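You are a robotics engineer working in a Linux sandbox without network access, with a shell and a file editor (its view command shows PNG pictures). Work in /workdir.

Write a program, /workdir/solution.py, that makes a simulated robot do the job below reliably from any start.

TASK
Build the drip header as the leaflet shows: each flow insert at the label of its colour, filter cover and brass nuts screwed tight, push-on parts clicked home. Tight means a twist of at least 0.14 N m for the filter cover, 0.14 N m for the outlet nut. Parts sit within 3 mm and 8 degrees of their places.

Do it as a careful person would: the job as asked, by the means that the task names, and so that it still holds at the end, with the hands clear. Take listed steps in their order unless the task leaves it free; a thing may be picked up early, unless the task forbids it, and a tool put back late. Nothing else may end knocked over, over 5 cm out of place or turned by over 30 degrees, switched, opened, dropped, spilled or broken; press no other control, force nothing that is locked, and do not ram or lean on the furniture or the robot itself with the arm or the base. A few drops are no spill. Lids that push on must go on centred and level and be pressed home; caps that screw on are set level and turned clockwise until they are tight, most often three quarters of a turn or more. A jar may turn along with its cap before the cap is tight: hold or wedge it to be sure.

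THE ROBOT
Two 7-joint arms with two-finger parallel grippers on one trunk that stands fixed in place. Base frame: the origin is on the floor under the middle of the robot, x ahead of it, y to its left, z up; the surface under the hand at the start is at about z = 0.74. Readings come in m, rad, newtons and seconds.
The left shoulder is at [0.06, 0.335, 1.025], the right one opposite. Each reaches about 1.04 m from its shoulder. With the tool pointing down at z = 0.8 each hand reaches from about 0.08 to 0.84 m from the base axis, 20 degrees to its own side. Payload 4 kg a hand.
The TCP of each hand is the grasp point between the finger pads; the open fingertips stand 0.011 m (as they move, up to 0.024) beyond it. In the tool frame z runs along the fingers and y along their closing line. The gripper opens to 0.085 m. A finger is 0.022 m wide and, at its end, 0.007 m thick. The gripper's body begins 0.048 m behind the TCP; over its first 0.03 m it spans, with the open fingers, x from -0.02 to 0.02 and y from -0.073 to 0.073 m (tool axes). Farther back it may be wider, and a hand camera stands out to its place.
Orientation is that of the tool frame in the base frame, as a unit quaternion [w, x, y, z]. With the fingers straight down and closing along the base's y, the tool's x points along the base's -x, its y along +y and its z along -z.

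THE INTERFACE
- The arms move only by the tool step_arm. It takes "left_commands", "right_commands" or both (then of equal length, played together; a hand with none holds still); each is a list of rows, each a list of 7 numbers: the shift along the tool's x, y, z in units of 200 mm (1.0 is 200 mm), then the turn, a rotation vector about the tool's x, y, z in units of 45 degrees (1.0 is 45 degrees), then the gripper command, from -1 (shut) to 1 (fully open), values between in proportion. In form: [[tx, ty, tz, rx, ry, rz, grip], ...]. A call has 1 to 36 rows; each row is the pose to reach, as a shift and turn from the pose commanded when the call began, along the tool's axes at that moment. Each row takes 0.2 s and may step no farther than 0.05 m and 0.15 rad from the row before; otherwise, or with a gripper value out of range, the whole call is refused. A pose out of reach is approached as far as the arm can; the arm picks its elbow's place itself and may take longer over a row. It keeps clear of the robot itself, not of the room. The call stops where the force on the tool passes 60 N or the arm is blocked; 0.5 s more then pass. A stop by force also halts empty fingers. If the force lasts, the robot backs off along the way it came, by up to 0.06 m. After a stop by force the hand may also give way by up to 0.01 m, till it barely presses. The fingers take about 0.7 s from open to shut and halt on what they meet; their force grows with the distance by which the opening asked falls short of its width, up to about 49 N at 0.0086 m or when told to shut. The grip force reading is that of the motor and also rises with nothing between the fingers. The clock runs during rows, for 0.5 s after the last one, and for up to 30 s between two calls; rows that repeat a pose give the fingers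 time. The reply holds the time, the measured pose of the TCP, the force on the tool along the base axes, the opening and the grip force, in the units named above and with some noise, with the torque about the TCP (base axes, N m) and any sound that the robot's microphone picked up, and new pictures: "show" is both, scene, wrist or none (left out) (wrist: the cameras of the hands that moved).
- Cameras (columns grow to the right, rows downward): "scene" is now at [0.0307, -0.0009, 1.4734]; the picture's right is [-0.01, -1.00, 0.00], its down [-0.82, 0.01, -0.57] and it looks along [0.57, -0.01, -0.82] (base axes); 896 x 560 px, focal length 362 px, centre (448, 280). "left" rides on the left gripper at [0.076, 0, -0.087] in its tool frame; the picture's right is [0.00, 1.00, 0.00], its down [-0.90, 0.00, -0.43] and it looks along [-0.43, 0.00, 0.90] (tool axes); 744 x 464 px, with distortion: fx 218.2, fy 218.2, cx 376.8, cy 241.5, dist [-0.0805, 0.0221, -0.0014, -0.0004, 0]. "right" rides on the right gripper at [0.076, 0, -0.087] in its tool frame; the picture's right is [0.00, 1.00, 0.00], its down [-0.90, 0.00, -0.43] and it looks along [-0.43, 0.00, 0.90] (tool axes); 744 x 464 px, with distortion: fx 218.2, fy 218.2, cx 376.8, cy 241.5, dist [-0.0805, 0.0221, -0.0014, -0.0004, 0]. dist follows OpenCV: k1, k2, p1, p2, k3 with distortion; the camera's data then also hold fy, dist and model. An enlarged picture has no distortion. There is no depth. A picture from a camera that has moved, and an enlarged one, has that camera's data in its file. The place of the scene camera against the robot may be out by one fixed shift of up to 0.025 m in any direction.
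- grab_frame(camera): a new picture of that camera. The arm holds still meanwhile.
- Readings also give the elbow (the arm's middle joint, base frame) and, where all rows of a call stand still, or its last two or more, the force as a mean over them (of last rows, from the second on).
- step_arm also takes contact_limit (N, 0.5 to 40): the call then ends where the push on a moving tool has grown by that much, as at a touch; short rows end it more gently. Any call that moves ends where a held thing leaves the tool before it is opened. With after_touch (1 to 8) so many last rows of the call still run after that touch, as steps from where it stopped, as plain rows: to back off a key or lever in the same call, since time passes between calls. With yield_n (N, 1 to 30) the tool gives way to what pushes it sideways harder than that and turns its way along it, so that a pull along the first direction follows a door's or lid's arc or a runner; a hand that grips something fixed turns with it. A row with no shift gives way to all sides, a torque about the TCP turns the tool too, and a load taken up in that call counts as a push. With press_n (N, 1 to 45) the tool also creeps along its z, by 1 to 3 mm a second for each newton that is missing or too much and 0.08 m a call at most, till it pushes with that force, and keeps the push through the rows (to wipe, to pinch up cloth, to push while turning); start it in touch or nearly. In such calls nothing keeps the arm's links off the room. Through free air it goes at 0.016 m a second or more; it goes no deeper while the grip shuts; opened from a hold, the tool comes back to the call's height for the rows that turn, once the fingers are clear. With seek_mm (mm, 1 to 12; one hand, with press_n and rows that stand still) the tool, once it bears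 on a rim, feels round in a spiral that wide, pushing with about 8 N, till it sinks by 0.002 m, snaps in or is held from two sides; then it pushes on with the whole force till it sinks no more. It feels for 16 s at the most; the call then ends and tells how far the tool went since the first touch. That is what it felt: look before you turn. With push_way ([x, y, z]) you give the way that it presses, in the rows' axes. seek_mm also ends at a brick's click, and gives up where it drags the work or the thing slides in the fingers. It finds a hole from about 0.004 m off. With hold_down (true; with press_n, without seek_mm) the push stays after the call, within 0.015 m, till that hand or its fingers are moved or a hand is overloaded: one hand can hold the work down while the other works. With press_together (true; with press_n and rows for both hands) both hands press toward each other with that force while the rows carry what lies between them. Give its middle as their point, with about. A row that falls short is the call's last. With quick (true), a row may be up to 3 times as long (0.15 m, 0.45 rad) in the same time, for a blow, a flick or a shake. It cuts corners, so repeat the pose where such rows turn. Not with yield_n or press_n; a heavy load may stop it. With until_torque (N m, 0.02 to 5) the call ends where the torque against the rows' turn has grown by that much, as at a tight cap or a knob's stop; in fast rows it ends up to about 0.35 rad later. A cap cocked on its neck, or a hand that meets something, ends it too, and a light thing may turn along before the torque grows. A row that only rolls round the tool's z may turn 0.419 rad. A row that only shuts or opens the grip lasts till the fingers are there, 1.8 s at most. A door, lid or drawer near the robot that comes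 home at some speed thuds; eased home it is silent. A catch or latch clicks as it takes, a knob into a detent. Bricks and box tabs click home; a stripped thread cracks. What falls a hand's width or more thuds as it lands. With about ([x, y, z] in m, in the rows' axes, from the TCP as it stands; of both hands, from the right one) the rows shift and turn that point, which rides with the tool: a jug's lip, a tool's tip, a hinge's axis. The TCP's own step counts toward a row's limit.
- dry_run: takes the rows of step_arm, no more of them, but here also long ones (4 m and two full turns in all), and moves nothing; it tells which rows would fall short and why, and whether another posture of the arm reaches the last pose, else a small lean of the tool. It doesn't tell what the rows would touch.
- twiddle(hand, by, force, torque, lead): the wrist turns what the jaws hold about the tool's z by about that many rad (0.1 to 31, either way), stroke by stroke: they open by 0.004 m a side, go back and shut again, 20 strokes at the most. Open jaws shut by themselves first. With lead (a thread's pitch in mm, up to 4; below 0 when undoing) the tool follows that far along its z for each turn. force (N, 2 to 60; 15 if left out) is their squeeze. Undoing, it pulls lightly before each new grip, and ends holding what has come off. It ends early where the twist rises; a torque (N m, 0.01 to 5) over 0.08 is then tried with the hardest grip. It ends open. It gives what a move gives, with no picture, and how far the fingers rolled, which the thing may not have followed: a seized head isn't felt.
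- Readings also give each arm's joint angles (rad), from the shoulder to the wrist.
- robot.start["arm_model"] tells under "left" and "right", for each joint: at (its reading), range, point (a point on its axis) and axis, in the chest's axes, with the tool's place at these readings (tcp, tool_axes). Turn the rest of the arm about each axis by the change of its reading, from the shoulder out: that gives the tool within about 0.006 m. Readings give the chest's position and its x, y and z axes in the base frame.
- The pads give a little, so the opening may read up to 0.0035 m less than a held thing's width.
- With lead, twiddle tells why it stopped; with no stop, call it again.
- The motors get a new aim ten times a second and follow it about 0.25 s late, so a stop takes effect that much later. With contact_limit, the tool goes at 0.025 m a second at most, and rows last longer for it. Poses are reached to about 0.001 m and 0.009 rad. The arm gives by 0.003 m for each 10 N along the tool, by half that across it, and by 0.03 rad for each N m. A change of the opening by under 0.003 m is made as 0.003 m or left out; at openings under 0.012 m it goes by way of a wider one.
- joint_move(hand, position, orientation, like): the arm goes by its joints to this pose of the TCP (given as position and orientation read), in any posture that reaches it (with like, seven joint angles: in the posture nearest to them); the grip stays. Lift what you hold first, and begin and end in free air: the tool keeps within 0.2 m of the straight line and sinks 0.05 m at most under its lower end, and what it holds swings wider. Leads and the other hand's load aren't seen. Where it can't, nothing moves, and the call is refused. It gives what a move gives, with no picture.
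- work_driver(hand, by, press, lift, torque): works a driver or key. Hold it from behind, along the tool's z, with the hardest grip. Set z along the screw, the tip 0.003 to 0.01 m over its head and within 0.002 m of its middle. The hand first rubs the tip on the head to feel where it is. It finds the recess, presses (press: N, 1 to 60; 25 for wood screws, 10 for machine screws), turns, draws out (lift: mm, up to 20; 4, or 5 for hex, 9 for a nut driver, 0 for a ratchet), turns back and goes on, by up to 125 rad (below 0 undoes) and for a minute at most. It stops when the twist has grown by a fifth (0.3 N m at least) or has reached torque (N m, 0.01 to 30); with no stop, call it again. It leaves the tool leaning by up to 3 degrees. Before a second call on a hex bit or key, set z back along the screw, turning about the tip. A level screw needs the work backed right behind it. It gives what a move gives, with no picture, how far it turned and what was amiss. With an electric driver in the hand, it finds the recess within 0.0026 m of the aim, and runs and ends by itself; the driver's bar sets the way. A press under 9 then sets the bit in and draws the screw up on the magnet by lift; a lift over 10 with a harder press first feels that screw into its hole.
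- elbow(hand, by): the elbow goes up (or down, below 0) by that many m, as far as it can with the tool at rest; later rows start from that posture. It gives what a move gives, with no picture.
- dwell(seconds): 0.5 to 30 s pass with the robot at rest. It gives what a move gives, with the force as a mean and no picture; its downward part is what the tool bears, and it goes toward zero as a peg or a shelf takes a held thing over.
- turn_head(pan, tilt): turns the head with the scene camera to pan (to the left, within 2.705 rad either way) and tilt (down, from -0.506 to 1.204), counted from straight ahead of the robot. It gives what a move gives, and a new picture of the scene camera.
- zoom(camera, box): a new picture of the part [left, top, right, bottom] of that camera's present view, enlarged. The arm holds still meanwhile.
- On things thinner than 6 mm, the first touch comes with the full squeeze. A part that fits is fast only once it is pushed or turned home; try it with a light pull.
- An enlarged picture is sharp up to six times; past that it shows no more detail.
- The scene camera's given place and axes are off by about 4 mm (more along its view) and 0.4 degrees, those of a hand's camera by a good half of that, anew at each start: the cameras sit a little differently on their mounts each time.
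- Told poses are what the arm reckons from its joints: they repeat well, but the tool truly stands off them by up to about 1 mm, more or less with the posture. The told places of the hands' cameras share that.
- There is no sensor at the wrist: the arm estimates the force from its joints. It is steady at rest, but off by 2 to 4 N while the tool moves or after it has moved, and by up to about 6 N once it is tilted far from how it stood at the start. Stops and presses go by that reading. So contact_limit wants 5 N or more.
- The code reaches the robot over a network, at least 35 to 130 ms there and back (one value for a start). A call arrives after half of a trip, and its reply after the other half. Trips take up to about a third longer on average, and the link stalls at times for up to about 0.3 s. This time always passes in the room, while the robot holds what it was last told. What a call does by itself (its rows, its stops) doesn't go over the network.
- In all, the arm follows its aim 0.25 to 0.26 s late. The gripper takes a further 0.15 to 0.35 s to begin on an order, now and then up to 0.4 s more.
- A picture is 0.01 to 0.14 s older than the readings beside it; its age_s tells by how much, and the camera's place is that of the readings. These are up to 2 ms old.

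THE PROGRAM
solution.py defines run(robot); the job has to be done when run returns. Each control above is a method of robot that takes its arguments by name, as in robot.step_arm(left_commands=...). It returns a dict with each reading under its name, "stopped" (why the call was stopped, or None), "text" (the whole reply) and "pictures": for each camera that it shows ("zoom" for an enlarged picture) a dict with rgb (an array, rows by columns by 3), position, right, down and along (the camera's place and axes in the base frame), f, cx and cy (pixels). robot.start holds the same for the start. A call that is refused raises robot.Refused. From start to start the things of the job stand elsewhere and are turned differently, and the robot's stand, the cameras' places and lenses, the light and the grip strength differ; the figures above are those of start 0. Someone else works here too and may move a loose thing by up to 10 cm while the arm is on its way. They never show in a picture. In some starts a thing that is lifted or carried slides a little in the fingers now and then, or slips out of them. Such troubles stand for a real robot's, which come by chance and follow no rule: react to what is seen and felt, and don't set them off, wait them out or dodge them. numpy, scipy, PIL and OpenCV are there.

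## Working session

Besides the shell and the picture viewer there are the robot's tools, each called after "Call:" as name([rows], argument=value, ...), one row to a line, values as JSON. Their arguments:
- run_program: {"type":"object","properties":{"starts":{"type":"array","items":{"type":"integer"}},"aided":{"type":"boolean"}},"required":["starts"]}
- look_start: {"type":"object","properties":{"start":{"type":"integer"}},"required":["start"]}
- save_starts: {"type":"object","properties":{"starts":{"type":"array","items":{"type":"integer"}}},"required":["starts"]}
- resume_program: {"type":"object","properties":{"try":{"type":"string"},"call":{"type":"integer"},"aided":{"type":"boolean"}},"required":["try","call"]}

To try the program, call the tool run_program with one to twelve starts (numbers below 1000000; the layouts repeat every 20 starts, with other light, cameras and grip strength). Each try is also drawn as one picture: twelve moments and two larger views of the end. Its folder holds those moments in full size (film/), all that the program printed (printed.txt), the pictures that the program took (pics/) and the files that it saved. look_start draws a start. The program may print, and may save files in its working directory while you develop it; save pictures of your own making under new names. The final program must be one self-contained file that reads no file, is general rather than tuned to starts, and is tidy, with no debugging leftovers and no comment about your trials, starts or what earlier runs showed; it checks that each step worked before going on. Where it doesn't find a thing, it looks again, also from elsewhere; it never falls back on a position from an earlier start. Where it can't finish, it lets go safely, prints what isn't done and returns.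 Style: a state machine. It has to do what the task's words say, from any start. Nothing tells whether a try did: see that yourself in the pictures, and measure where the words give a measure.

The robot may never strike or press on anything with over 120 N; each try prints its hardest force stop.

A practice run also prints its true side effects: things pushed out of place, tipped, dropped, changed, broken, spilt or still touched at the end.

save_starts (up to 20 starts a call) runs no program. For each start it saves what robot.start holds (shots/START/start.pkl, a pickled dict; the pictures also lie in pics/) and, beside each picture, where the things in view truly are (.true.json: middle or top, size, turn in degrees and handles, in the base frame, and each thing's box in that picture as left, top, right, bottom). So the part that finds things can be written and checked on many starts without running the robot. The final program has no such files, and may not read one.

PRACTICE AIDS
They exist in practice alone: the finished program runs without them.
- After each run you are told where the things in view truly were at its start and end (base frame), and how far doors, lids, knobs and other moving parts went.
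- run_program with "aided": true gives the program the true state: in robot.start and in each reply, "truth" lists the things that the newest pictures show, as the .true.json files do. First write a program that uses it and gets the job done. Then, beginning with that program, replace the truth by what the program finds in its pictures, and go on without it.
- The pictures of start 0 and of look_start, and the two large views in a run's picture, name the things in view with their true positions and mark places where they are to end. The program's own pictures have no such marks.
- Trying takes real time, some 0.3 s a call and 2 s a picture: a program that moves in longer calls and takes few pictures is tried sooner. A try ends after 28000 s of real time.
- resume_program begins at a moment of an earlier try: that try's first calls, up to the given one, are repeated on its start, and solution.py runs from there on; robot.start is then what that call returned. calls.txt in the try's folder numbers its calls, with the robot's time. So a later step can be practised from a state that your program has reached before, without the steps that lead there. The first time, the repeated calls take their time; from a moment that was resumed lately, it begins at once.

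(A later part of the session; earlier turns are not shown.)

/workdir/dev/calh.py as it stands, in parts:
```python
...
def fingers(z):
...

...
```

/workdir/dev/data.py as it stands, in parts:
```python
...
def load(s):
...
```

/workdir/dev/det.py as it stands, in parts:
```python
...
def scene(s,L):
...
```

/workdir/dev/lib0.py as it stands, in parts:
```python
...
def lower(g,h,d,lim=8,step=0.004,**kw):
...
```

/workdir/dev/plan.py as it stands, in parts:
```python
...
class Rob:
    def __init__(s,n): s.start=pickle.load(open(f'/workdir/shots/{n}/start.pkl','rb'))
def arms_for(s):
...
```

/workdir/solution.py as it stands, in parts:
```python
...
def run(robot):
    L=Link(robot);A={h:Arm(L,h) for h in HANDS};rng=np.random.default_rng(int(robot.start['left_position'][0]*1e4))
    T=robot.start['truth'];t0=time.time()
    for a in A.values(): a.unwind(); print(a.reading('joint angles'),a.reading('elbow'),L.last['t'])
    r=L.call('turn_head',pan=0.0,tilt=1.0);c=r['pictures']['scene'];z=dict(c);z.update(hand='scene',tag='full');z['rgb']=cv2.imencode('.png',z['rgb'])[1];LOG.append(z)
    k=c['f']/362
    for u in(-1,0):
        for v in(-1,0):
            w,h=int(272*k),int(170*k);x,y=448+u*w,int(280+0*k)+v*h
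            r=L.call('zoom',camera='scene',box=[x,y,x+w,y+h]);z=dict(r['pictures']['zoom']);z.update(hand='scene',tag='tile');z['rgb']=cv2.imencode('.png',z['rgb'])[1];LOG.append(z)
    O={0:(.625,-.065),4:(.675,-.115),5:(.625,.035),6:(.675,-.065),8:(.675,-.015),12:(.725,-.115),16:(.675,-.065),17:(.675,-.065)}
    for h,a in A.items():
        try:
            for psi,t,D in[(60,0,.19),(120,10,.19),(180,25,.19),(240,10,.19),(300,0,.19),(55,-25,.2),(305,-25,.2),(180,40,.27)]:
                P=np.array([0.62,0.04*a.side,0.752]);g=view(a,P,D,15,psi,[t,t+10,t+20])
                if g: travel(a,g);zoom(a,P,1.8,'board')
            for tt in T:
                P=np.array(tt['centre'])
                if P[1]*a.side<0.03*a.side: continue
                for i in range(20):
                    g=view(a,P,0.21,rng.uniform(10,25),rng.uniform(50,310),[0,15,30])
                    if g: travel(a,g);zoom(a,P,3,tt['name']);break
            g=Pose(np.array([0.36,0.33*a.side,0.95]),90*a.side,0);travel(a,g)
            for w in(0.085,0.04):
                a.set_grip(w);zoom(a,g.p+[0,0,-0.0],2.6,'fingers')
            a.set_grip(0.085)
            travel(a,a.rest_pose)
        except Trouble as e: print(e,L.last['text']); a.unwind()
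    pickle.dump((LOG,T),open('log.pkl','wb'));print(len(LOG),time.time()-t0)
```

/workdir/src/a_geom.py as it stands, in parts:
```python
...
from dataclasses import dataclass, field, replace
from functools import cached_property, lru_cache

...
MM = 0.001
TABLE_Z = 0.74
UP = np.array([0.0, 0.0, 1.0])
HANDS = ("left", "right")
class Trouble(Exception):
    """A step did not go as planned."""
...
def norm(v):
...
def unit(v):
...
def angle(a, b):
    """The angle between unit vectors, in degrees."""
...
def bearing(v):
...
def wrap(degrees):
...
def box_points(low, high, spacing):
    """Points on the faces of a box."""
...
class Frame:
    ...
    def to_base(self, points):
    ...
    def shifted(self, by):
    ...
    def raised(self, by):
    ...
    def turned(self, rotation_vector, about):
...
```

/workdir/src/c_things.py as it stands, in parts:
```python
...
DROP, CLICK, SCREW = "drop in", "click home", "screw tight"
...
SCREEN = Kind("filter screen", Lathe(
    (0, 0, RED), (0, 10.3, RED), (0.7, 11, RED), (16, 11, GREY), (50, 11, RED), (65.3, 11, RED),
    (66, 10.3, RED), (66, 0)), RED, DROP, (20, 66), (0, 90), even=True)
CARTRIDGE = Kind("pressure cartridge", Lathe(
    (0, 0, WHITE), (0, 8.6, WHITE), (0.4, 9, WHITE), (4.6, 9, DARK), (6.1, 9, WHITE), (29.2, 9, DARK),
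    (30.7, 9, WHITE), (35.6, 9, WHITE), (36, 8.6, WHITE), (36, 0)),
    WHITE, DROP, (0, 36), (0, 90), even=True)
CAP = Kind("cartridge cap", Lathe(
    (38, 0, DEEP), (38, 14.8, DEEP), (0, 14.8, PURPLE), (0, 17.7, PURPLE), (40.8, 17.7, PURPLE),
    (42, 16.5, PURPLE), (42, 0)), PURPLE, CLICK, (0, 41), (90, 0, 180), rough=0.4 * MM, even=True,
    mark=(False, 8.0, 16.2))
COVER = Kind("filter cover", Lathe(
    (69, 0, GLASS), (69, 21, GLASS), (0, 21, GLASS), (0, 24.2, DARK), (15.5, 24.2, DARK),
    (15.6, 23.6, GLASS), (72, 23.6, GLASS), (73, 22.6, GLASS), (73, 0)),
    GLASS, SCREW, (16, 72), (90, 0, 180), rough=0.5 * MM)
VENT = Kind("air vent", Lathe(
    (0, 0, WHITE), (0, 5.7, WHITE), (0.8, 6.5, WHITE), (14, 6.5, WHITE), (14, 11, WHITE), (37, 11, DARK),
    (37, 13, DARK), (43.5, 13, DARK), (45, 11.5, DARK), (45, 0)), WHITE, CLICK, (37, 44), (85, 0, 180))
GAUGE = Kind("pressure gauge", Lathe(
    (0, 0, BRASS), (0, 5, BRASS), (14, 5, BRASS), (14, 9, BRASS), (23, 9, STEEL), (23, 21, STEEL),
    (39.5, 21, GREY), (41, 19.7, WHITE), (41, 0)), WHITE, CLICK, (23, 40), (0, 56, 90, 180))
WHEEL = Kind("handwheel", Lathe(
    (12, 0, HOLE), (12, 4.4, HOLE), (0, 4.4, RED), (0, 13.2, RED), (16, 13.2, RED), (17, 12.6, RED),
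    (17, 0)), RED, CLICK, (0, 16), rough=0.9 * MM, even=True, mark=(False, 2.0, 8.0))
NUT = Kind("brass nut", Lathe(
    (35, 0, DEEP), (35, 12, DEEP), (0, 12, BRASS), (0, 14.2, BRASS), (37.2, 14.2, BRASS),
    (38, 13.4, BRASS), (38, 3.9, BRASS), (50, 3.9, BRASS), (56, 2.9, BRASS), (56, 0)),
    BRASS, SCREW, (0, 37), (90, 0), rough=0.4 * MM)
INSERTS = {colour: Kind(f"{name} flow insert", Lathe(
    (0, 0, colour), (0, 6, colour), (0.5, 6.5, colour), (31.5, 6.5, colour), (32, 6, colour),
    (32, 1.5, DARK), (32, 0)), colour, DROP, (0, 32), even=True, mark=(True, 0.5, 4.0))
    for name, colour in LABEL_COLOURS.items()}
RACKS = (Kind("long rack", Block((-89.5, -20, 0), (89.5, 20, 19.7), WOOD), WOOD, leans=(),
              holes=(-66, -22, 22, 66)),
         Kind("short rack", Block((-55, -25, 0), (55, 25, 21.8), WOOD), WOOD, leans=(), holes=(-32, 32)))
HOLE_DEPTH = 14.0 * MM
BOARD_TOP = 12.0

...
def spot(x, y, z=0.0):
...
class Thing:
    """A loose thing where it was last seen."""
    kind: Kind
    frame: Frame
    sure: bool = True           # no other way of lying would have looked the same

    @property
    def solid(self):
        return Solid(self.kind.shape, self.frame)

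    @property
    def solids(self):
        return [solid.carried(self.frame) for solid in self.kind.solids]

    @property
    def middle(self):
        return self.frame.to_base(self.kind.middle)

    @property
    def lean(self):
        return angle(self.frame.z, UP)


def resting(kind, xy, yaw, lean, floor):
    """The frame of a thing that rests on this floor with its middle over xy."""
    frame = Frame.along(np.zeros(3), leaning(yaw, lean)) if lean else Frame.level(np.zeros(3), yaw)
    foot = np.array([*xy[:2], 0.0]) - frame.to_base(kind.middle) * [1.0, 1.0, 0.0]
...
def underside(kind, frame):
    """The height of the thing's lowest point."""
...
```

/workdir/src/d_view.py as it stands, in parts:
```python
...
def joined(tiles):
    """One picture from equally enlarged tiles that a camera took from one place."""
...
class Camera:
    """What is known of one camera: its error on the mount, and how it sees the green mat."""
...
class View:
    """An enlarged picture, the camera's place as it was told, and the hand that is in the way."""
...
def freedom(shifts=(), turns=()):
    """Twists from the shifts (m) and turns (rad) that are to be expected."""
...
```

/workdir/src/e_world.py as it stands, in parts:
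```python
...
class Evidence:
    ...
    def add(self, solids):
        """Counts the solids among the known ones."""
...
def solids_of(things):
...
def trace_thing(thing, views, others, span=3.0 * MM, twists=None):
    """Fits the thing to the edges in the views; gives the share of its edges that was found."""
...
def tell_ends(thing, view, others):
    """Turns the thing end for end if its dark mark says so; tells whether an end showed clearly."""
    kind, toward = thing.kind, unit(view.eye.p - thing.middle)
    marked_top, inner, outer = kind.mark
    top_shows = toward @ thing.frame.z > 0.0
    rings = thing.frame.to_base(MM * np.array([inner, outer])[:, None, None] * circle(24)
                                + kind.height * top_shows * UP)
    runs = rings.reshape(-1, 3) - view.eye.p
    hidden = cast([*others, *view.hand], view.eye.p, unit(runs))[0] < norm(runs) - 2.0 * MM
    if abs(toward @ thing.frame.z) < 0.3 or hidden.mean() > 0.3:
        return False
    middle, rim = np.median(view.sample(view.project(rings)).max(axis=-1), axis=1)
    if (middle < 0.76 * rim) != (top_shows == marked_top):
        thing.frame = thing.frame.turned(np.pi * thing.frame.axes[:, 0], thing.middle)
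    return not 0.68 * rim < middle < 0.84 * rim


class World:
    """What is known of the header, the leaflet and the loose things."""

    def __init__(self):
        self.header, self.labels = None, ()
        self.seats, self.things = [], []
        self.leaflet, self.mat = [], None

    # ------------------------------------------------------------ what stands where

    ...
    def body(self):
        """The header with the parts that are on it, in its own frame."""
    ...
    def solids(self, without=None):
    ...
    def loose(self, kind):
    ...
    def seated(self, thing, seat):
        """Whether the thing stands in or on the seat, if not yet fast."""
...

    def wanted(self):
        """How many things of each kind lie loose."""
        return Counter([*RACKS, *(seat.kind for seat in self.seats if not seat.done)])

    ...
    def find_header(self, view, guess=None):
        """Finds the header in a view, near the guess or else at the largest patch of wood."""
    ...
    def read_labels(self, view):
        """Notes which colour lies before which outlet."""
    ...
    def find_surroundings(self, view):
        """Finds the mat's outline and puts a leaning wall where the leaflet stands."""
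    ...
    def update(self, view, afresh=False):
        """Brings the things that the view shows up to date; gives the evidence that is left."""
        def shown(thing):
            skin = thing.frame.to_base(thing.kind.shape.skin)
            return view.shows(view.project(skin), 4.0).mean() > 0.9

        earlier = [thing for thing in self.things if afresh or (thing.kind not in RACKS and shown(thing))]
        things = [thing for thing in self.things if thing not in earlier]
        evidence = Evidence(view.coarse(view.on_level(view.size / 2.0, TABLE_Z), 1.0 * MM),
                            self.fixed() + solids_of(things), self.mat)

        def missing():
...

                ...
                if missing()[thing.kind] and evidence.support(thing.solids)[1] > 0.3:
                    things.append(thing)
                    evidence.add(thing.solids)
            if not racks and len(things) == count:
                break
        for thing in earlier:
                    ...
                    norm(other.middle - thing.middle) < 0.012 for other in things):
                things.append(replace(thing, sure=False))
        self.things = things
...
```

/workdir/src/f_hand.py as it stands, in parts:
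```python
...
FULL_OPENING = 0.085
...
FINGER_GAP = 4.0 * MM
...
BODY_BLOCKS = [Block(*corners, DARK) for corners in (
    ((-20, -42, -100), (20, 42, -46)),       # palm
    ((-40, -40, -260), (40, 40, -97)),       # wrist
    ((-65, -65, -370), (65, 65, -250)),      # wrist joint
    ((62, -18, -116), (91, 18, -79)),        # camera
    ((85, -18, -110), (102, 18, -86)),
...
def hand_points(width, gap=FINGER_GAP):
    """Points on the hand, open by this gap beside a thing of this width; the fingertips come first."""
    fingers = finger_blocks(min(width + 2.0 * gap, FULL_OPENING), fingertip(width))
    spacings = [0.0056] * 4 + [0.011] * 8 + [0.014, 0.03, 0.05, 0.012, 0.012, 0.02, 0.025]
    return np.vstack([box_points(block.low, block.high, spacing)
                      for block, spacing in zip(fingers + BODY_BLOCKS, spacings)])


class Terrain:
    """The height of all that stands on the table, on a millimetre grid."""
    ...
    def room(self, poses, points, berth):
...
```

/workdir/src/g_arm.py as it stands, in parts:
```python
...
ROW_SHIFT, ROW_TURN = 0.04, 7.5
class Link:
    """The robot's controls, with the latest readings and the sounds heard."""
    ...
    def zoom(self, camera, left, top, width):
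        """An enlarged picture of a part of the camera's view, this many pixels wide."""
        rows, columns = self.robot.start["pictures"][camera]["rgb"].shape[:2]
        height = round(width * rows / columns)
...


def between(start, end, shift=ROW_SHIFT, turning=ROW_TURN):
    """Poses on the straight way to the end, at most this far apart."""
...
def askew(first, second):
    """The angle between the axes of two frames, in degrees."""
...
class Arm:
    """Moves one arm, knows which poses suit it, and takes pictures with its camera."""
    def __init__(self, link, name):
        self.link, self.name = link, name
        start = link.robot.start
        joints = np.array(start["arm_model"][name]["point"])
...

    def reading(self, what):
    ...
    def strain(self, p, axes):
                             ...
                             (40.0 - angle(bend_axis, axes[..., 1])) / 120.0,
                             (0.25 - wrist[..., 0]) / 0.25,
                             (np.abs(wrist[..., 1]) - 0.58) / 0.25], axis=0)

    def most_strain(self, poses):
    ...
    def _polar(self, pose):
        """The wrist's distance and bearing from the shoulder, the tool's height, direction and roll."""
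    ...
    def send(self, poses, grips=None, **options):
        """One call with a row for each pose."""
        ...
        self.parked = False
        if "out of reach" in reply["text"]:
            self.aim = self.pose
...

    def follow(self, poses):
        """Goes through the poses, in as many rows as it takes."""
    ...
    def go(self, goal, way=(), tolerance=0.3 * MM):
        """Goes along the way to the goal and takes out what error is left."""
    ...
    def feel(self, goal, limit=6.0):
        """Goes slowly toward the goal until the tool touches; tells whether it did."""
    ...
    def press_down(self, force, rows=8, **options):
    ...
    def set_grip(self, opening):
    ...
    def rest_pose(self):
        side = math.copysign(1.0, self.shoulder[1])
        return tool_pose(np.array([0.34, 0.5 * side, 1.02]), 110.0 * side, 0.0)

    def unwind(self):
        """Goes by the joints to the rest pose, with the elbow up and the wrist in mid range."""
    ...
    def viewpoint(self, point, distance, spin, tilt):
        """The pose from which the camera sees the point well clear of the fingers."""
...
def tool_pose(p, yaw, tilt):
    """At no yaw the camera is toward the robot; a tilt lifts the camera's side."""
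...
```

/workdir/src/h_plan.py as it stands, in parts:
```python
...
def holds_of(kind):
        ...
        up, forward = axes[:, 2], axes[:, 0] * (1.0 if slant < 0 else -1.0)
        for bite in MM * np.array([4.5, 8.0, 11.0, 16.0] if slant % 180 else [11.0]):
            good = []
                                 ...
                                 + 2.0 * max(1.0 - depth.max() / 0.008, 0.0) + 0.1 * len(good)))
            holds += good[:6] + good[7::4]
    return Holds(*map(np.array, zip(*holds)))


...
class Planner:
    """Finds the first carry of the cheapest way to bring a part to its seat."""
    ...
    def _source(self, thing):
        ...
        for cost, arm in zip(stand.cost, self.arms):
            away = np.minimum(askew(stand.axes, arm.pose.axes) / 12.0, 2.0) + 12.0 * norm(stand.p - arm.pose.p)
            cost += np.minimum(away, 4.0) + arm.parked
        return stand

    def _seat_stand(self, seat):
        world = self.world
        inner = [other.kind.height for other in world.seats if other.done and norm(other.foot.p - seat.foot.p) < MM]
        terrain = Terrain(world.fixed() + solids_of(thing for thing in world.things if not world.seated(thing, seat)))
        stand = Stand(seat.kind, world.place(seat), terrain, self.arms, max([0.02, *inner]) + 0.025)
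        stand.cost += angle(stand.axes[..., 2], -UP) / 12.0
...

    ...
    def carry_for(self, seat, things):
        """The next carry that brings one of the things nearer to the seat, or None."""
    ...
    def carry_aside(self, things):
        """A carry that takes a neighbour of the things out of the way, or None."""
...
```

```bash
cd /workdir && python3 - <<'EOF'
def sub(p,a,b):
    s=open(p).read(); assert s.count(a)==1,(p,a,s.count(a)); open(p,'w').write(s.replace(a,b))
sub('src/f_hand.py','''    spacings = [0.0056] * 4 + [0.011] * 8 + [0.014, 0.03, 0.05, 0.012, 0.012, 0.02, 0.025]
    return np.vstack([box_points(block.low, block.high, spacing)
                      for block, spacing in zip(fingers + BODY_BLOCKS, spacings)])
''','''    spacings = [0.0056] * 2 + [0.0075] * 2 + [0.012] * 4 + [0.022] * 4 + [0.014, 0.04, 0.07, 0.013, 0.013, 0.025, 0.03]
    margins = [0.0] * 13 + [0.006] * 6
    return np.vstack([box_points(block.low - margin, block.high + margin, spacing)
                      for block, spacing, margin in zip(fingers + BODY_BLOCKS, spacings, margins)])
''')
sub('src/g_arm.py','''                             (0.25 - wrist[..., 0]) / 0.25,
''','''                             (0.25 - wrist[..., 0]) / 0.25,
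                             (-self.side * bearing(wrist - self.shoulder) - 55.0) / 60.0,
''')
sub('src/g_arm.py','''        side = math.copysign(1.0, self.shoulder[1])
        return tool_pose(np.array([0.34, 0.5 * side, 1.02]), 110.0 * side, 0.0)''','''        return tool_pose(np.array([0.34, 0.5 * self.side, 1.02]), 110.0 * self.side, 0.0)''')
sub('src/g_arm.py','''        self.link, self.name = link, name
''','''        self.link, self.name, self.side = link, name, 1.0 if name == "left" else -1.0
''')
sub('src/h_plan.py','''            away = np.minimum(askew(stand.axes, arm.pose.axes) / 12.0, 2.0) + 12.0 * norm(stand.p - arm.pose.p)
            cost += np.minimum(away, 4.0) + arm.parked
''','''            cost += (np.minimum(askew(stand.axes, arm.pose.axes) / 12.0, 2.5) + 1.5 * arm.parked
                     + 3.0 * np.sqrt(norm(stand.p - arm.pose.p)))
''')
sub('src/h_plan.py','''        inner = [other.kind.height for other in world.seats if other.done and norm(other.foot.p - seat.foot.p) < MM]
''','')
sub('src/h_plan.py','''max([0.02, *inner]) + 0.025)''','''world.entry(seat) + 0.025)''')
sub('src/h_plan.py','''[4.5, 8.0, 11.0, 16.0] if slant % 180 else [11.0]''','''([4.5, 11.0] if kind.width < 0.02 else [7.5, 11.0]) if slant % 180 else [11.0]''')
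sub('src/h_plan.py','good[:6] + good[7::4]','good[:5] + good[6::4]')
sub('src/e_world.py','''    def wanted(self):
''','''    def entry(self, seat):
        """How far above its seat a part is clear of the socket and of what stands in it."""
        return max([SOCKET_DEPTH, *(other.kind.height for other in self.seats
                                    if other.done and norm(other.foot.p - seat.foot.p) < MM)])

    def wanted(self):
''')
sub('src/c_things.py','HOLE_DEPTH = 14.0 * MM\n','HOLE_DEPTH, SOCKET_DEPTH, THREAD_PITCH = 14.0 * MM, 13.0 * MM, 2.0 * MM\n')
sub('src/c_things.py','''    sure: bool = True           # no other way of lying would have looked the same
''','''    sure: bool = True           # no other way of lying would have looked the same
    seen_in: object = None      # the view that it was found in
''')
sub('src/e_world.py','''                    things.append(thing)
                    evidence.add(thing.solids)
''','''                    thing.seen_in = view
                    keep_ends(thing, earlier)
                    things.append(thing)
                    evidence.add(thing.solids)
''')
sub('src/e_world.py','things.append(replace(thing, sure=False))','things.append(thing)')
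sub('src/e_world.py','''class World:
''','''def keep_ends(thing, earlier):
    """A thing that has not moved has its ends where they were known to be."""
    for other in earlier:
        if (other.sure and not thing.sure and other.kind is thing.kind
                and norm(other.middle - thing.middle) < 4.0 * MM and abs(other.frame.z @ thing.frame.z) > 0.95):
            thing.sure = True
            if other.frame.z @ thing.frame.z < 0.0:
                thing.turn_over()


class World:
''')
sub('src/e_world.py','''        thing.frame = thing.frame.turned(np.pi * thing.frame.axes[:, 0], thing.middle)
''','''        thing.turn_over()
''')
sub('src/c_things.py','''        return angle(self.frame.z, UP)

''','''        return angle(self.frame.z, UP)

    def turn_over(self):
        self.frame = self.frame.turned(np.pi * self.frame.axes[:, 0], self.middle)

''')
sub('src/a_geom.py','from functools','from enum import Enum, auto\nfrom functools')
EOF
cat > src/i_job.py <<'EOF'


# ---------------------------------------------------------------- the job

TRIES_PER_SEAT, STEPS_PER_SEAT = 7, 120
TIGHT_TWIST = 0.35


class State(Enum):
    SET_UP = auto()
    SURVEY = auto()
    SEARCH = auto()
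    PLAN = auto()
    LOOK = auto()
    GRASP = auto()
    CARRY = auto()
    SET_DOWN = auto()
    INSERT = auto()
    PRESS = auto()
    SCREW = auto()
    RELEASE = auto()
    INSPECT = auto()
    RECOVER = auto()
    REVIEW = auto()
    FINISH = auto()


class Job:
    """Builds the header. Each state is the method of its name, which gives the next state."""

    def __init__(self, robot):
        self.link = Link(robot)
        self.arms = [Arm(self.link, name) for name in HANDS]
        self.world, self.scene = World(), Camera()
        self.carry = None           # what is being done with a part
        self.holding = False
        self.view = None            # the close look that the hand has just taken
        self.looks = 0              # close looks since the last grasp
        self.tries, self.steps = Counter(), Counter()

    def run(self):
        state = State.SET_UP
        while state:
            self.steps[self.seat] += 1
            if self.steps[self.seat] > STEPS_PER_SEAT and state is State.PLAN:
                state = State.FINISH
            try:
                state = getattr(self, state.name.lower())()
            except Trouble as trouble:
                print(f"{state.name}: {trouble}")
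                self.tries[self.seat] += 1
                state = State.RECOVER

    @property
    def seat(self):
        """The seat whose turn it is."""
        return next((seat for seat in self.world.seats if not seat.done), None)

    # ------------------------------------------------------------ getting about

    def terrain(self):
        return Terrain(self.world.solids())

    def travel(self, arm, goal, tolerance=2.0 * MM):
        """Takes the hand, with what it holds, to the goal; the other one gets out of the way first."""
        for other in self.arms:
            if other is not arm:
                self.park(other)
        points = hand_points(max(arm.width, arm.grip), 0.0)
        if self.holding:
            points = np.vstack([points, self.carry.held.to_base(self.carry.thing.kind.shape.skin)])
        arm.travel(goal, self.terrain(), points, tolerance)

    def park(self, arm):
        if not arm.parked:
            arm.travel(arm.rest_pose, self.terrain(), hand_points(arm.width), 0.02)
            arm.parked = True

    def viewpoints(self, arm, point, distance):
        """Poses that suit the arm, are clear of everything and show the point."""
        poses = [arm.viewpoint(point, distance, spin, tilt)
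                 for spin in range(45, 316, 15) for tilt in range(-30, 51, 10)]
        rooms = self.terrain().room(poses, hand_points(max(arm.width, arm.grip), 0.0), 15)
        return [pose for pose, room in zip(poses, rooms) if room > 0.015 and arm.most_strain([pose]) < 0.97]

    def look_from_best(self, arms, point, distance, merit, breadth=0.2):
        """Looks at the point from the pose whose camera place has the most merit, less the way there."""
        choices = [(merit((pose @ arm.lens).p) - askew(pose.axes, arm.pose.axes) / 900.0 - 0.2 * arm.parked,
                    arm, pose) for arm in arms for pose in self.viewpoints(arm, point, distance)]
        if not choices:
            raise Trouble("there is no place to look from")
        _, arm, pose = max(choices, key=lambda choice: choice[0])
        self.travel(arm, pose)
        return arm.look(point, breadth)

    def scene_view(self):
        """The table in four enlarged pictures of the scene camera."""
        picture = self.link.robot.start["pictures"]["scene"]
        rows, columns = picture["rgb"].shape[:2]
        width = min(8 * round(0.094 * picture["f"]), columns // 16 * 8)
        height = width * rows // columns
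        return View.of(joined([self.link.zoom("scene", columns // 2 - across_by, rows // 2 - up_by, width)
                               for across_by in (width, 0) for up_by in (height, 0)]), self.scene)

    # ------------------------------------------------------------ getting to know the table

    def set_up(self):
        world = self.world
        for arm in self.arms:
            arm.unwind()
        self.link.call("turn_head", pan=0.0, tilt=1.0 + 0.06 * (self.tries[None] % 3))
        view = self.scene_view()
        seen = world.find_header(view)
        world.header = seen.raised(TABLE_Z - seen.p[2])
        self.scene.mount = self.scene.mount.shifted((world.header.p - seen.p) @ view.told.axes)
        world.find_surroundings(view)
        for arm in self.arms:
            found = self.calibrate(arm)
            if arm is self.arms[0]:
                found_level = found.raised(TABLE_Z - found.p[2])
                self.scene.mount = self.scene.mount.shifted((found_level.p - world.header.p) @ view.told.axes)
                world.header = found_level
            arm.offset = arm.offset + found.p - world.header.p
            arm.aim = arm.pose
        fit(world.body(), world.header, freedom(), [view], span=4.0 * MM, spacing=3.0 * MM,
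            mount=freedom(0.01 * np.eye(3), 0.007 * np.eye(3)))
        world.find_surroundings(view)
        world.read_labels(view)
        return State.SURVEY

    def calibrate(self, arm):
        """Finds the header and the camera's error on its mount together, from views all round."""
        views, header = [], self.world.header
        for spin, tilt in ((180, 30), (120, 10), (60, 0), (55, -25), (240, 10), (300, 0), (305, -25)):
            choices = [(point, arm.viewpoint(point, 0.2, spin, tilt + more)) for back in (0.0, 0.04, 0.08)
                       for more in (0, 10) for point in [header.to_base(np.array([-back, 0.05 * arm.side, 0.012]))]]
            for point, pose in choices:
                if arm.most_strain([pose]) < 1.0 and pose.p[2] > TABLE_Z + 0.11:
                    self.travel(arm, pose)
                    views.append(arm.look(point, 0.38))
                    break
        if len(views) < 3:
            raise Trouble(f"the {arm.name} hand cannot get a view of the header")
        frame = self.world.find_header(views[0], header)
        frame = frame.raised(TABLE_Z - frame.p[2])
        for span in MM * np.array([8.0, 2.0]):
            frame, found = fit(self.world.body(), frame, freedom(np.diag([0.01, 0.01, 0.003]), [0.03 * UP]), views,
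                               span=span, spacing=3.0 * MM, mount=freedom(0.003 * np.eye(3), 0.005 * np.eye(3)))
        if found < 0.55:
            raise Trouble(f"the {arm.name} hand's views of the header do not agree")
        return frame

    def survey(self):
        for arm in self.arms:
            self.park(arm)
        self.view = None
        self.world.update(self.scene_view(), afresh=True)
        return State.PLAN

    def search(self):
        """Looks for a missing part with the hands' cameras, on and round the header first."""
        places = [(50, 150), (50, 0), (50, -130), (170, 160), (170, -60), (0, 330), (0, -250),
                  *((x, y) for x in (-130, -280) for y in (0, 200, -200, 400))]
        for x, y in places:
            point = (self.world.header @ spot(x, y, 20)).p
            if any(self.viewpoints(arm, point, 0.28) for arm in self.arms):
                self.world.update(self.look_from_best(self.arms, point, 0.28,
                                                      lambda eye: 3.0 * unit(eye - point)[2], 0.4))
            if self.world.loose(self.seat.kind):
                return State.PLAN
        raise Trouble(f"the {self.seat.kind.name} was not found")

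    # ------------------------------------------------------------ taking a part

    def plan(self):
        seat = self.seat
        if not seat:
            return State.REVIEW
        things = self.world.loose(seat.kind)
        if not things:
            return State.SEARCH
        things = [thing for thing in things if self.world.seated(thing, seat)] or things
        planner, last = Planner(self.world, self.arms), self.carry
        self.carry = planner.carry_for(seat, things) or planner.carry_aside(things)
        if not self.carry:
            raise Trouble(f"there is no way to take the {seat.kind.name}")
        thing, arm = self.carry.thing, self.carry.arm
        ready = (self.view and thing.seen_in is self.view and arm is last.arm
                 and (thing.sure and askew(arm.pose.axes, self.carry.take.axes) < 40.0 or self.looks > 3))
        return State.GRASP if ready else State.LOOK

    def look(self):
        """Takes a close look at the part, from where the hand is about to come down on it."""
        world, arm, thing, take = self.world, self.carry.arm, self.carry.thing, self.carry.take
        self.looks += 1
        arm.grip = min(thing.kind.width + 0.025, FULL_OPENING)
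        pose = take.shifted(0.035 * (UP - take.z))
        pose = pose.raised(max(0.015 - self.terrain().room([pose], hand_points(arm.grip, 0.0), 15)[0], 0.0))
        if (thing.sure or self.looks == 1) and self.looks != 3 and arm.most_strain([pose]) < 1.1:
            self.travel(arm, pose)
            self.view = arm.look(thing.middle, 0.19)
        else:
            end = thing.frame.z * (1.0 if self.looks % 2 else -1.0)

            def merit(eye):
                toward = unit(eye - thing.middle)
                return 2.0 * min(abs(toward @ end), 0.7) + 0.3 * toward @ end + min(toward[2], 0.7)

            self.view = self.look_from_best([arm], thing.middle, 0.18, merit)
        count = len(world.things)
        evidence = world.update(self.view)
        strange = evidence.strange(thing.middle, 0.06) > 100.0 * MM * MM and self.looks == 1
        return State.SURVEY if strange or len(world.things) < count else State.PLAN

    def grasp(self):
        carry, arm, kind = self.carry, self.carry.arm, self.carry.thing.kind
        closing = carry.take.axes[:, 1]
        back = unit(UP - closing[2] * closing)
        self.view, self.looks = None, 0
        arm.grip = kind.width + 2.0 * FINGER_GAP
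        above = carry.take.shifted(0.022 * back)
        height = max(arm.pose.p[2] - above.p[2], 0.0)
        if askew(arm.pose.axes, above.axes) < 40.0 and self.terrain().room(
                between(arm.pose, above.raised(height), 0.01), hand_points(kind.width), 4).min() > 0.005:
            arm.go(above, [above.raised(height)])
        else:
            self.travel(arm, above, 0.3 * MM)
        if arm.feel(carry.take, 8.0) and norm(arm.pose.p - carry.take.p) > 1.5 * MM:
            raise Trouble(f"the fingers met something beside the {kind.name}")
        arm.go(carry.take)
        arm.set_grip(0.0)
        self.check_grip()
        self.holding = True
        self.world.things.remove(carry.thing)
        if carry.seat and self.world.seated(carry.thing, carry.seat) and kind.joint == SCREW:
            carry.put = arm.pose.raised(self.world.place(carry.seat).p[2] - carry.thing.frame.p[2])
            return State.SCREW
        arm.follow(between(arm.aim, carry.take.shifted(0.024 * back), 0.012))
        self.check_grip()
        return State.CARRY

    def check_grip(self):
        arm, kind = self.carry.arm, self.carry.thing.kind
        if abs(arm.width - kind.width) > 3.5 * MM:
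            self.holding = self.holding and arm.width > 4.0 * MM
            raise Trouble(f"the {kind.name} is not in the fingers as it should be")

    def carry_on(self):
        carry = self.carry
        self.travel(carry.arm, carry.put.raised((self.world.entry(carry.seat) if carry.seat else 0.012) + 0.008))
        self.check_grip()
        return State.INSERT if carry.seat else State.SET_DOWN

    def look_at_held(self, point):
        """Looks at the held part and at the point under it, and notes how the part sits in the fingers."""
        carry, arm, thing = self.carry, self.carry.arm, self.carry.thing
        thing.frame = arm.pose @ carry.held
        view = arm.look((thing.middle + point) / 2.0, 0.21)
        closing, up = arm.pose.axes[:, 1], thing.frame.z
        seen = replace(thing)
        found = trace_thing(seen, [view], self.world.solids(), 6.0 * MM,
                            freedom([4.0 * MM * up, 1.0 * MM * np.cross(closing, up), 0.5 * MM * closing],
                                    [0.04 * closing]))
        self.note('held', view, thing, seen, found)
        if found < 0.3:
            raise Trouble(f"the {thing.kind.name} has moved in the fingers")
        if norm(seen.frame.p - thing.frame.p) > 2.0 * MM or angle(seen.frame.z, up) > 3.0:
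            thing.frame, carry.held = seen.frame, arm.pose.inverse @ seen.frame
        return view

    def set_down(self):
        carry, arm, thing = self.carry, self.carry.arm, self.carry.thing
        goal = carry.put @ carry.held
        self.look_at_held(goal.to_base(thing.kind.middle))
        self.lower_and_let_go(aligned(carry.put, carry.held, goal))
        self.world.things.append(thing)
        return State.PLAN

    def lower_and_let_go(self, put):
        """Sets the held part down on the mat by feel."""
        arm, thing = self.carry.arm, self.carry.thing
        arm.go(put.raised(0.008))
        if not arm.feel(put.raised(-0.006)):
            raise Trouble(f"the {thing.kind.name} did not touch the mat")
        frame = arm.pose @ self.carry.held
        self.note('down', (underside(thing.kind, frame) - TABLE_Z) / MM)
        thing.frame = resting(thing.kind, frame.to_base(thing.kind.middle), bearing(frame.z),
                              min(thing.kind.leans, key=lambda lean: abs(lean - angle(frame.z, UP))), TABLE_Z)
        self.let_go()

    def let_go(self):
        arm, kind = self.carry.arm, self.carry.thing.kind
        arm.set_grip(kind.width + 2.0 * FINGER_GAP)
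        self.holding, arm.aim = False, arm.pose
        arm.go(arm.aim.raised(0.04), between(arm.aim, arm.aim.raised(0.02), 0.012), 5.0 * MM)

    # ------------------------------------------------------------ fitting a part

    def find_seat(self, view, others):
        """The seat's place as this view shows the header round it."""
        world = self.world
        header, found = fit(world.body(), world.header, freedom(MM * np.diag([2.0, 2.0, 0.3])), [view],
                            [*others, *solids_of(world.things)], near=(world.place(self.seat).p, 0.07))
        self.note('seat', (header.p - world.header.p) / MM, found)
        if found < 0.35:
            raise Trouble("the header is not where it was")
        return header @ self.seat.foot

    def height_over_seat(self):
        return self.carry.arm.pose.p[2] - self.carry.put.p[2]

    def insert(self):
        carry, arm, kind = self.carry, self.carry.arm, self.seat.kind
        for entry in sorted({self.world.entry(self.seat), SOCKET_DEPTH}, reverse=True):
            arm.go(carry.put.raised(entry + 0.008))
            view = self.look_at_held(self.world.place(self.seat).p)
            carry.put = aligned(carry.put, carry.held, self.find_seat(view, carry.thing.solids))
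        arm.go(carry.put.raised(SOCKET_DEPTH + 0.004), tolerance=0.15 * MM)
        touched = arm.feel(carry.put.raised(-0.004), 7.0)
        self.note('touch', touched, self.height_over_seat() / MM)
        if touched and self.height_over_seat() > (3.0 if kind.joint == DROP else 9.0) * MM:
            arm.press_down(10.0, seek_mm=4)
            self.note('seek', self.height_over_seat() / MM, self.link.last['text'][-300:])
        self.check_grip()
        if not touched or self.height_over_seat() > (3.0 if kind.joint == DROP else 9.0) * MM:
            raise Trouble(f"the {kind.name} did not go into its socket")
        return {DROP: State.RELEASE, CLICK: State.PRESS, SCREW: State.SCREW}[kind.joint]

    def press(self):
        self.link.sounds = ""
        for force in (22.0, 34.0, 45.0):
            self.carry.arm.press_down(force)
            self.note('press', force, self.height_over_seat() / MM, self.link.sounds)
            if "snap" in self.link.sounds or "click" in self.link.sounds:
                return State.RELEASE
        raise Trouble(f"the {self.seat.kind.name} did not click")

    def screw(self):
        """Turns the part about its own axis, stroke by stroke, until two strokes running end by twist."""
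        carry, arm = self.carry, self.carry.arm
        start, height, stops = arm.pose, self.height_over_seat(), 0
        centre = (start @ carry.held).p

        def poses(first, last, lowered):
            count = int(abs(last - first) / ROW_TURN) + 1
            return [start.turned(-math.radians(a) * UP, centre).raised(-lowered(a))
                    for a in np.linspace(first, last, count + 1)[1:]]

        total, sunk = 0.0, 0.0
        while total < 6.0 * 360.0:
            done, stopped = 0.0, None
            while not stopped and done < carry.stroke - 5.0:
                last = min(done + 150.0, carry.stroke)
                stopped = arm.send(poses(done, last, lambda a: sunk + MM + THREAD_PITCH * a / 360.0),
                                   until_torque=TIGHT_TWIST)["stopped"]
                done = done + wrap(bearing(start.axes[:, 1]) - bearing(arm.pose.axes[:, 1]) - done)
                self.note('stroke', total, done, stopped, arm.reading('torque'), arm.reading('force'), self.height_over_seat() / MM, self.link.sounds)
            total += done
            stops = stops + 1 if stopped and (done < 30.0 or not stops) else int(bool(stopped))
            if stops == 2:
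                return State.RELEASE
            sunk = min(THREAD_PITCH * total / 360.0, height)
            arm.set_grip(carry.thing.kind.width + 2.0 * FINGER_GAP)
            arm.aim = arm.pose
            arm.follow(poses(done, 0.0, lambda a: sunk))
            arm.set_grip(0.0)
            self.check_grip()
        raise Trouble(f"the {self.seat.kind.name} did not get tight")

    def release(self):
        self.carry.thing.frame = self.world.place(self.seat)
        self.let_go()
        self.world.things.append(self.carry.thing)
        return State.INSPECT

    def inspect(self):
        """Checks in a picture that the part stands at its place."""
        seat, thing = self.seat, self.carry.thing
        view = self.look_from_best([self.carry.arm], thing.middle, 0.17,
                                   lambda eye: min(angle(unit(eye - thing.middle), UP), 28.0) / 30.0)
        self.world.things.remove(thing)
        place = thing.frame = self.find_seat(view, thing.solids)
        found = trace_thing(thing, [view], self.world.solids(), 7.0 * MM, freedom([5.0 * MM * UP]))
        self.note('inspect', view, thing, place, found)
        if found < 0.3 or abs(thing.frame.p[2] - place.p[2]) > 2.6 * MM:
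            self.world.things.append(thing)
            raise Trouble(f"the {seat.kind.name} is not at its place")
        seat.done = True
        return State.PLAN

    # ------------------------------------------------------------ troubles and the end

    def recover(self):
        """Gets the hands empty and clear."""
        self.view, self.looks = None, 0
        try:
            self.empty_hand()
            for arm in self.arms:
                self.park(arm)
        except Trouble as trouble:
            print(f"RECOVER: {trouble}")
            self.holding = False
            for arm in self.arms:
                self.back_out(arm)
        if self.tries[self.seat] >= TRIES_PER_SEAT:
            return State.FINISH
        return State.SURVEY if self.world.seats else State.SET_UP

    def empty_hand(self):
        if not self.carry or self.carry.arm.parked:
            return
        carry, arm, thing = self.carry, self.carry.arm, self.carry.thing
        arm.aim = arm.pose
        thing.frame = arm.pose @ carry.held
        if not self.holding:
            self.let_go()
        elif carry.seat and self.world.seated(thing, carry.seat):
            self.let_go()
            self.world.things.append(thing)
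        else:
            self.travel(arm, carry.take.raised(0.03))
            self.lower_and_let_go(carry.take)
            self.world.things.append(thing)

    def back_out(self, arm):
        """Opens the hand, lifts it as far as it goes and takes it to rest by the joints."""
        for step in (lambda: arm.set_grip(min(arm.width + 0.01, FULL_OPENING)),
                     lambda: arm.follow([arm.pose.raised(0.05)]),
                     lambda: arm.follow([arm.pose.shifted(np.array([-0.05, 0.0, 0.08]))]), arm.unwind):
            try:
                arm.aim = arm.pose
                step()
            except Trouble as trouble:
                print(f"RECOVER: {trouble}")

    def review(self):
        return State.FINISH

    def finish(self):
        try:
            for arm in self.arms:
                self.park(arm)
        except Trouble as trouble:
            print(f"FINISH: {trouble}")
        left = [f"{seat.kind.name} ({seat.kind.joint})" for seat in self.world.seats if not seat.done]
        print("The drip header is built." if self.world.seats and not left
              else f"Not done: {', '.join(left) or 'the header was not found'}.")

    def note(self, *what):
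        pass


def aligned(tool, held, goal):
    """The tool pose nearest to this one that puts the held part at the goal."""
    part = tool @ held
    return tool.turned(np.cross(part.z, goal.z), part.p).shifted(goal.p - part.p)


def run(robot):
    Job(robot).run()
EOF
sed -i 's/    CARRY = auto()/    BRING = auto()/; s/State.CARRY/State.BRING/; s/def carry_on/def bring/' src/i_job.py
cat > dev/hooks.py <<'EOF'
# dev only: logging round the real program
import pickle,time,io,traceback,sys,os,json
np.set_printoptions(precision=2,suppress=True,linewidth=200)
KINDS={k.name:k for k in [SCREEN,CARTRIDGE,CAP,COVER,VENT,GAUGE,WHEEL,NUT,*INSERTS.values(),*RACKS]}
class Pk(pickle.Pickler):
    def persistent_id(s,o):
        if isinstance(o,Kind): return ('kind',o.name)
        if isinstance(o,Link): return ('link',)
        if isinstance(o,np.ndarray) and o.ndim==3 and o.shape[2]==3 and o.shape[0]>100 and o.dtype!=np.float64:
            return ('img',cv2.imencode('.png',np.clip(o*0.8+.5,0,255).astype(np.uint8))[1].tobytes())
        if type(o).__name__ in CLASSES and not isinstance(o,type): return None
        if isinstance(o,type) and o.__name__ in CLASSES: return ('cls',o.__name__)
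CLASSES=['Frame','Lathe','Block','Solid','Seat','Thing','Camera','View','World','Arm','Carry','Job','State']
class Up(pickle.Unpickler):
    link=None
    def persistent_load(s,p):
        if p[0]=='kind': return KINDS[p[1]]
        if p[0]=='link': return s.link
        if p[0]=='cls': return globals()[p[1]]
        return cv2.imdecode(np.frombuffer(p[1],np.uint8),1).astype(np.float32)/np.float32(0.8)
def dump(o,f):
    with open(f,'wb') as h: Pk(h).dump(o)
def undump(f,link=None):
    u=Up(open(f,'rb'));u.link=link;return u.load()
def light(job):
    import copy
    keep=[(t,t.seen_in) for t in job.world.things+([job.carry.thing] if job.carry else [])]
    for t,v in keep:
        if v is not job.view: t.seen_in=None
    return keep
N=[0];CALLS=[0];TRUTH=[None];JOB=[None]
def desc(a,P):
    return f"({P.p[0]:.3f},{P.p[1]:.3f},{P.p[2]:.3f}) q{np.degrees(a._polar(P)[6]):.0f} t{np.degrees(np.arctan2(P.axes[2,0],-P.axes[2,2])):.0f} r{angle(P.axes[:,1],UP)-90:.0f} s{a.most_strain([P]):.2f}"
def say(*a): print(f"[{CALLS[0]} {JOB[0].link.last['t']:.0f}s]",*a,flush=True)
def install(job):
    JOB[0]=job
    call=Link.call
    def logged(self,control,**k):
        CALLS[0]+=1;r=call(self,control,**k)
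        if r.get('truth'): TRUTH[0]=r['truth']
        if r.get('heard'): say('  heard',r['heard'])
        if 'out of reach' in r.get('text','') : say('  REACH',r['text'][-400:])
        return r
    Link.call=logged
    def save(tag,*o):
        N[0]+=1;keep=light(job);dump((job.world,TRUTH[0],*o),f'd{N[0]:03d}_{tag}.pkl');return N[0]
    def note(self,tag,*w):
        if tag=='held':
            v,t,s,f=w;T=self.carry.arm.pose;n=save('held',v,replace(t,seen_in=None),replace(s,seen_in=None),T,self.carry.arm.width)
            say(f'  held #{n}',(s.frame.p-t.frame.p)@np.column_stack([np.cross(T.axes[:,1],t.frame.z),T.axes[:,1],t.frame.z])/MM,'%.1fdeg f%.2f w%.1f'%(np.degrees(np.cross(t.frame.z,s.frame.z)@T.axes[:,1]),f,self.carry.arm.width/MM))
        elif tag=='inspect':
            v,t,p,f=w;n=save('insp',v,replace(t,seen_in=None),p);say(f'  inspect #{n} dz %.1f f%.2f'%((t.frame.p[2]-p.p[2])/MM,f))
        else: say(' ',tag,*[round(float(x),2) if isinstance(x,(float,np.floating)) else x for x in w])
    Job.note=note
    upd=World.update
    def update(self,view,afresh=False):
        n=save('upd',view,afresh);old=list(self.things);t0=time.time();e=upd(self,view,afresh)
        lost=[t.kind.name for t in old if all(norm(t.middle-u.middle)>.012 or u.kind is not t.kind for u in self.things)]
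        new=[f'{t.kind.name}{(t.middle/MM).round()}l{t.lean:.0f}' for t in self.things if all(norm(t.middle-u.middle)>.012 or u.kind is not t.kind for u in old)]
        miss=self.wanted()-Counter(t.kind for t in self.things)
        say(f'  update #{n}',len(old),'->',len(self.things),*(['lost',lost] if lost else []),*(['new',new] if new and old else []),*(['missing',[k.name for k in miss]] if miss else []))
        return e
    World.update=update
    for st in State:
        def wrap_(name,f):
            def g(self):
                if name in('plan','grasp','insert','recover','screw','press'):
                    light(self);dump((self,name),f's{CALLS[0]:04d}_{name}.pkl')
                if name not in('plan','look','bring','release','insert','inspect','press','screw','grasp'): say(name.upper())
                if name=='grasp':
                    c=self.carry;say('GRASP',c.thing.kind.name,c.arm.name,'lean %.0f'%c.thing.lean,'' if c.thing.sure else 'UNSURE','looks',self.looks,desc(c.arm,c.take),'->',desc(c.arm,c.put),'seat' if c.seat else 'mat',c.stroke or '')
                return f(self)
            return g
        setattr(Job,st.name.lower(),wrap_(st.name.lower(),getattr(Job,st.name.lower())))
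def run(robot):
    t0=time.time();job=Job(robot)
    if OPT.get('resume'):
        job,name=undump(OPT['resume'],job.link);job.link.robot=type('R',(),{'__getattr__':lambda s,k:getattr(robot,k)})()
        job.link.robot.start=pickle.load(open(os.path.dirname(OPT['resume'])+'/start.pkl','rb'));CALLS[0]=int(os.path.basename(OPT['resume'])[1:5])
        first=getattr(State,name.upper());Job.set_up=lambda self:first
    pickle.dump(job.link.robot.start,open('start.pkl','wb'))
    if OPT.get('exp'): exec(open(OPT['exp']).read(),globals())
    install(job)
    if OPT.get('until'):
        plan=Job.plan
        Job.plan=lambda self: State.FINISH if sum(s.done for s in self.world.seats)>=OPT['until'] else plan(self)
    try: job.run()
    except Exception: traceback.print_exc(file=sys.stdout)
    say('END real %.0f cpu %.0f'%(time.time()-t0,time.process_time()),'troubles',sum(job.tries.values()))
EOF
cat > dev/mk.sh <<'EOF'
#!/bin/bash
# usage: mk.sh [python dict of dev options | final]
cd /workdir
cat src/[a-z]_*.py > solution.py
if [ "$1" != final ]; then echo "
OPT = ${1:-dict()}" >> solution.py; cat dev/hooks.py >> solution.py; fi
python3 -m pyflakes solution.py 2>/dev/null | head -20; python3 -c "import ast;ast.parse(open('/workdir/solution.py').read())"
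EOF
chmod +x dev/mk.sh; dev/mk.sh "dict(until=6)"; df -h /workdir | tail -1; du -sh runs
```

```text
/dev/vda        252G  2.4G   79G   3% /
736M	runs
```

Call:
run_program(starts=[0], aided=true)

```text
start 0: the program ran to its end; ended at 823 s after 408 calls; force stops 0; side effects: none; picture: runs/011_start0/film.png
truly, at the start (base frame, m): filter screen middle [0.664, 0.255, 0.773], turned -122.0 degrees; pressure cartridge middle [0.47, 0.168, 0.758], turned 96.0 degrees; blue flow insert middle [0.568, 0.079, 0.756], turned 79.0 degrees; yellow flow insert middle [0.519, 0.197, 0.756], turned -106.0 degrees; green flow insert middle [0.559, -0.029, 0.756], turned -41.0 degrees; orange flow insert middle [0.404, 0.02, 0.756], turned 162.0 degrees; filter cover middle [0.438, 0.377, 0.763], turned -8.0 degrees; cartridge cap middle [0.675, 0.44, 0.757], turned -65.0 degrees; pressure gauge middle [0.379, 0.215, 0.76], turned 136.0 degrees; air vent middle [0.457, 0.248, 0.751], turned 131.0 degrees; valve handwheel middle [0.439, 0.088, 0.748], turned -2.0 degrees; valve handwheel middle [0.729, -0.304, 0.748], turned 3.0 degrees; valve handwheel middle [0.713, -0.231, 0.748], turned -169.0 degrees; valve handwheel middle [0.416, -0.101, 0.748], turned 69.0 degrees; outlet nut middle [0.515, -0.116, 0.754], turned -11.0 degrees; outlet nut middle [0.35, -0.102, 0.754], turned -9.0 degrees
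truly, at the end (base frame, m): filter screen middle [0.722, 0.12, 0.825], turned 179.0 degrees; pressure cartridge middle [0.722, 0.059, 0.808], turned -114.0 degrees; blue flow insert middle [0.568, 0.079, 0.756], turned 79.0 degrees; yellow flow insert middle [0.519, 0.197, 0.756], turned -106.0 degrees; green flow insert middle [0.559, -0.029, 0.756], turned -41.0 degrees; orange flow insert middle [0.404, 0.02, 0.756], turned 162.0 degrees; filter cover middle [0.722, 0.12, 0.829], turned -15.0 degrees; cartridge cap middle [0.722, 0.06, 0.811], turned -179.0 degrees; pressure gauge middle [0.722, -0.065, 0.809], turned 120.0 degrees; air vent middle [0.722, -0.185, 0.811], turned -92.0 degrees; valve handwheel middle [0.439, 0.088, 0.748], turned -2.0 degrees; valve handwheel middle [0.729, -0.304, 0.748], turned 3.0 degrees; valve handwheel middle [0.713, -0.231, 0.748], turned -169.0 degrees; valve handwheel middle [0.416, -0.101, 0.748], turned 69.0 degrees; outlet nut middle [0.515, -0.116, 0.754], turned -11.0 degrees; outlet nut middle [0.35, -0.102, 0.754], turned -9.0 degrees
g ['air vent']
[293 612s] SURVEY
[298 618s]   update #23 15 -> 16 new ['air vent[459. 248. 752.]l87']
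[300 629s]   update #24 16 -> 15 lost ['pressure gauge'] missing ['pressure gauge']
[300 629s] SURVEY
[305 634s]   update #25 15 -> 16 new ['pressure gauge[380. 215. 760.]l0']
[307 646s]   update #26 16 -> 15 lost ['air vent'] missing ['air vent']
[307 646s] SURVEY
[312 652s]   update #27 15 -> 16 new ['air vent[459. 248. 752.]l87']
[314 663s]   update #28 16 -> 16
[314 663s] GRASP air vent left lean 85  looks 5 (0.483,0.259,0.768) q198 t-30 r-0 s0.50 -> (0.722,-0.171,0.842) q86 t55 r0 s0.79 seat 
[331 688s]   held #29 [-1.4  -0.41 -1.37] 0.0deg f0.78 w25.2
[331 688s]   seat [ 0.86  0.86 -0.02] 0.87
[336 694s]   touch False -1.89
INSERT: the air vent did not go into its socket
[336 694s] RECOVER
[340 706s] SURVEY
[344 706s]   update #30 16 -> 16
[347 719s]   update #31 16 -> 16
[347 719s] GRASP air vent right lean 0  looks 1 (0.722,-0.186,0.847) q243 t0 r0 s0.61 -> (0.722,-0.186,0.849) q77 t0 r0 s0.69 seat 
[363 744s]   held #32 [ 0.96 -1.06 -0.01] 0.3deg f0.81 w26.0
[363 744s]   seat [0.7  0.13 0.03] 0.62
[368 750s]   touch True 10.8
[369 756s]   seek -1.7 irst touch: [-0.001, -0.0011, -0.0126]
chest position: [-0.0001, -0.0001, 1.0247]
chest axes: [[1.0, 0.0, 0.0], [0.0, 1.0, 0.0], [0.0, 0.0, 1.0]]
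head pan, tilt: [0.002, 1.0]
stopped in row 8 (right hand): it sank and bears again, or is held from two sides; the commanded pose is now the measured one
[370 758s]   press 22.0 -2.2 
[371 760s]   heard snap
[371 760s]   press 34.0 -3.4 snap
[376 767s]   seat [0.64 0.6  0.03] 0.77
[376 767s]   inspect #33 dz -1.3 f0.81
[378 774s]   update #34 15 -> 15
[378 774s] GRASP pressure gauge right lean 0  looks 1 (0.379,0.210,0.782) q55 t-20 r0 s0.98 -> (0.721,-0.073,0.834) q70 t-20 r0 s0.75 seat 
[394 797s]   held #35 [-0.43 -0.6   0.2 ] 0.9deg f0.47 w40.7
[394 797s]   seat [ 0.22  0.66 -0.01] 0.76
[399 804s]   touch True -0.1
[400 806s]   press 22.0 -1.0 
[401 808s]   heard snap
[401 808s]   press 34.0 -2.3 snap
[406 814s]   seat [0.17 0.66 0.  ] 0.74
[406 814s]   inspect #36 dz -0.6 f0.48
[406 814s] FINISH
Not done: handwheel (click home), handwheel (click home), handwheel (click home), handwheel (click home), blue flow insert (drop in), yellow flow insert (drop in), green flow insert (drop in), orange flow insert (drop in), brass nut (screw tight), brass nut (screw tight), brass nut (screw tight), brass nut (screw tight).
[408 823s] END real 691 cpu 62 troubles 1
```

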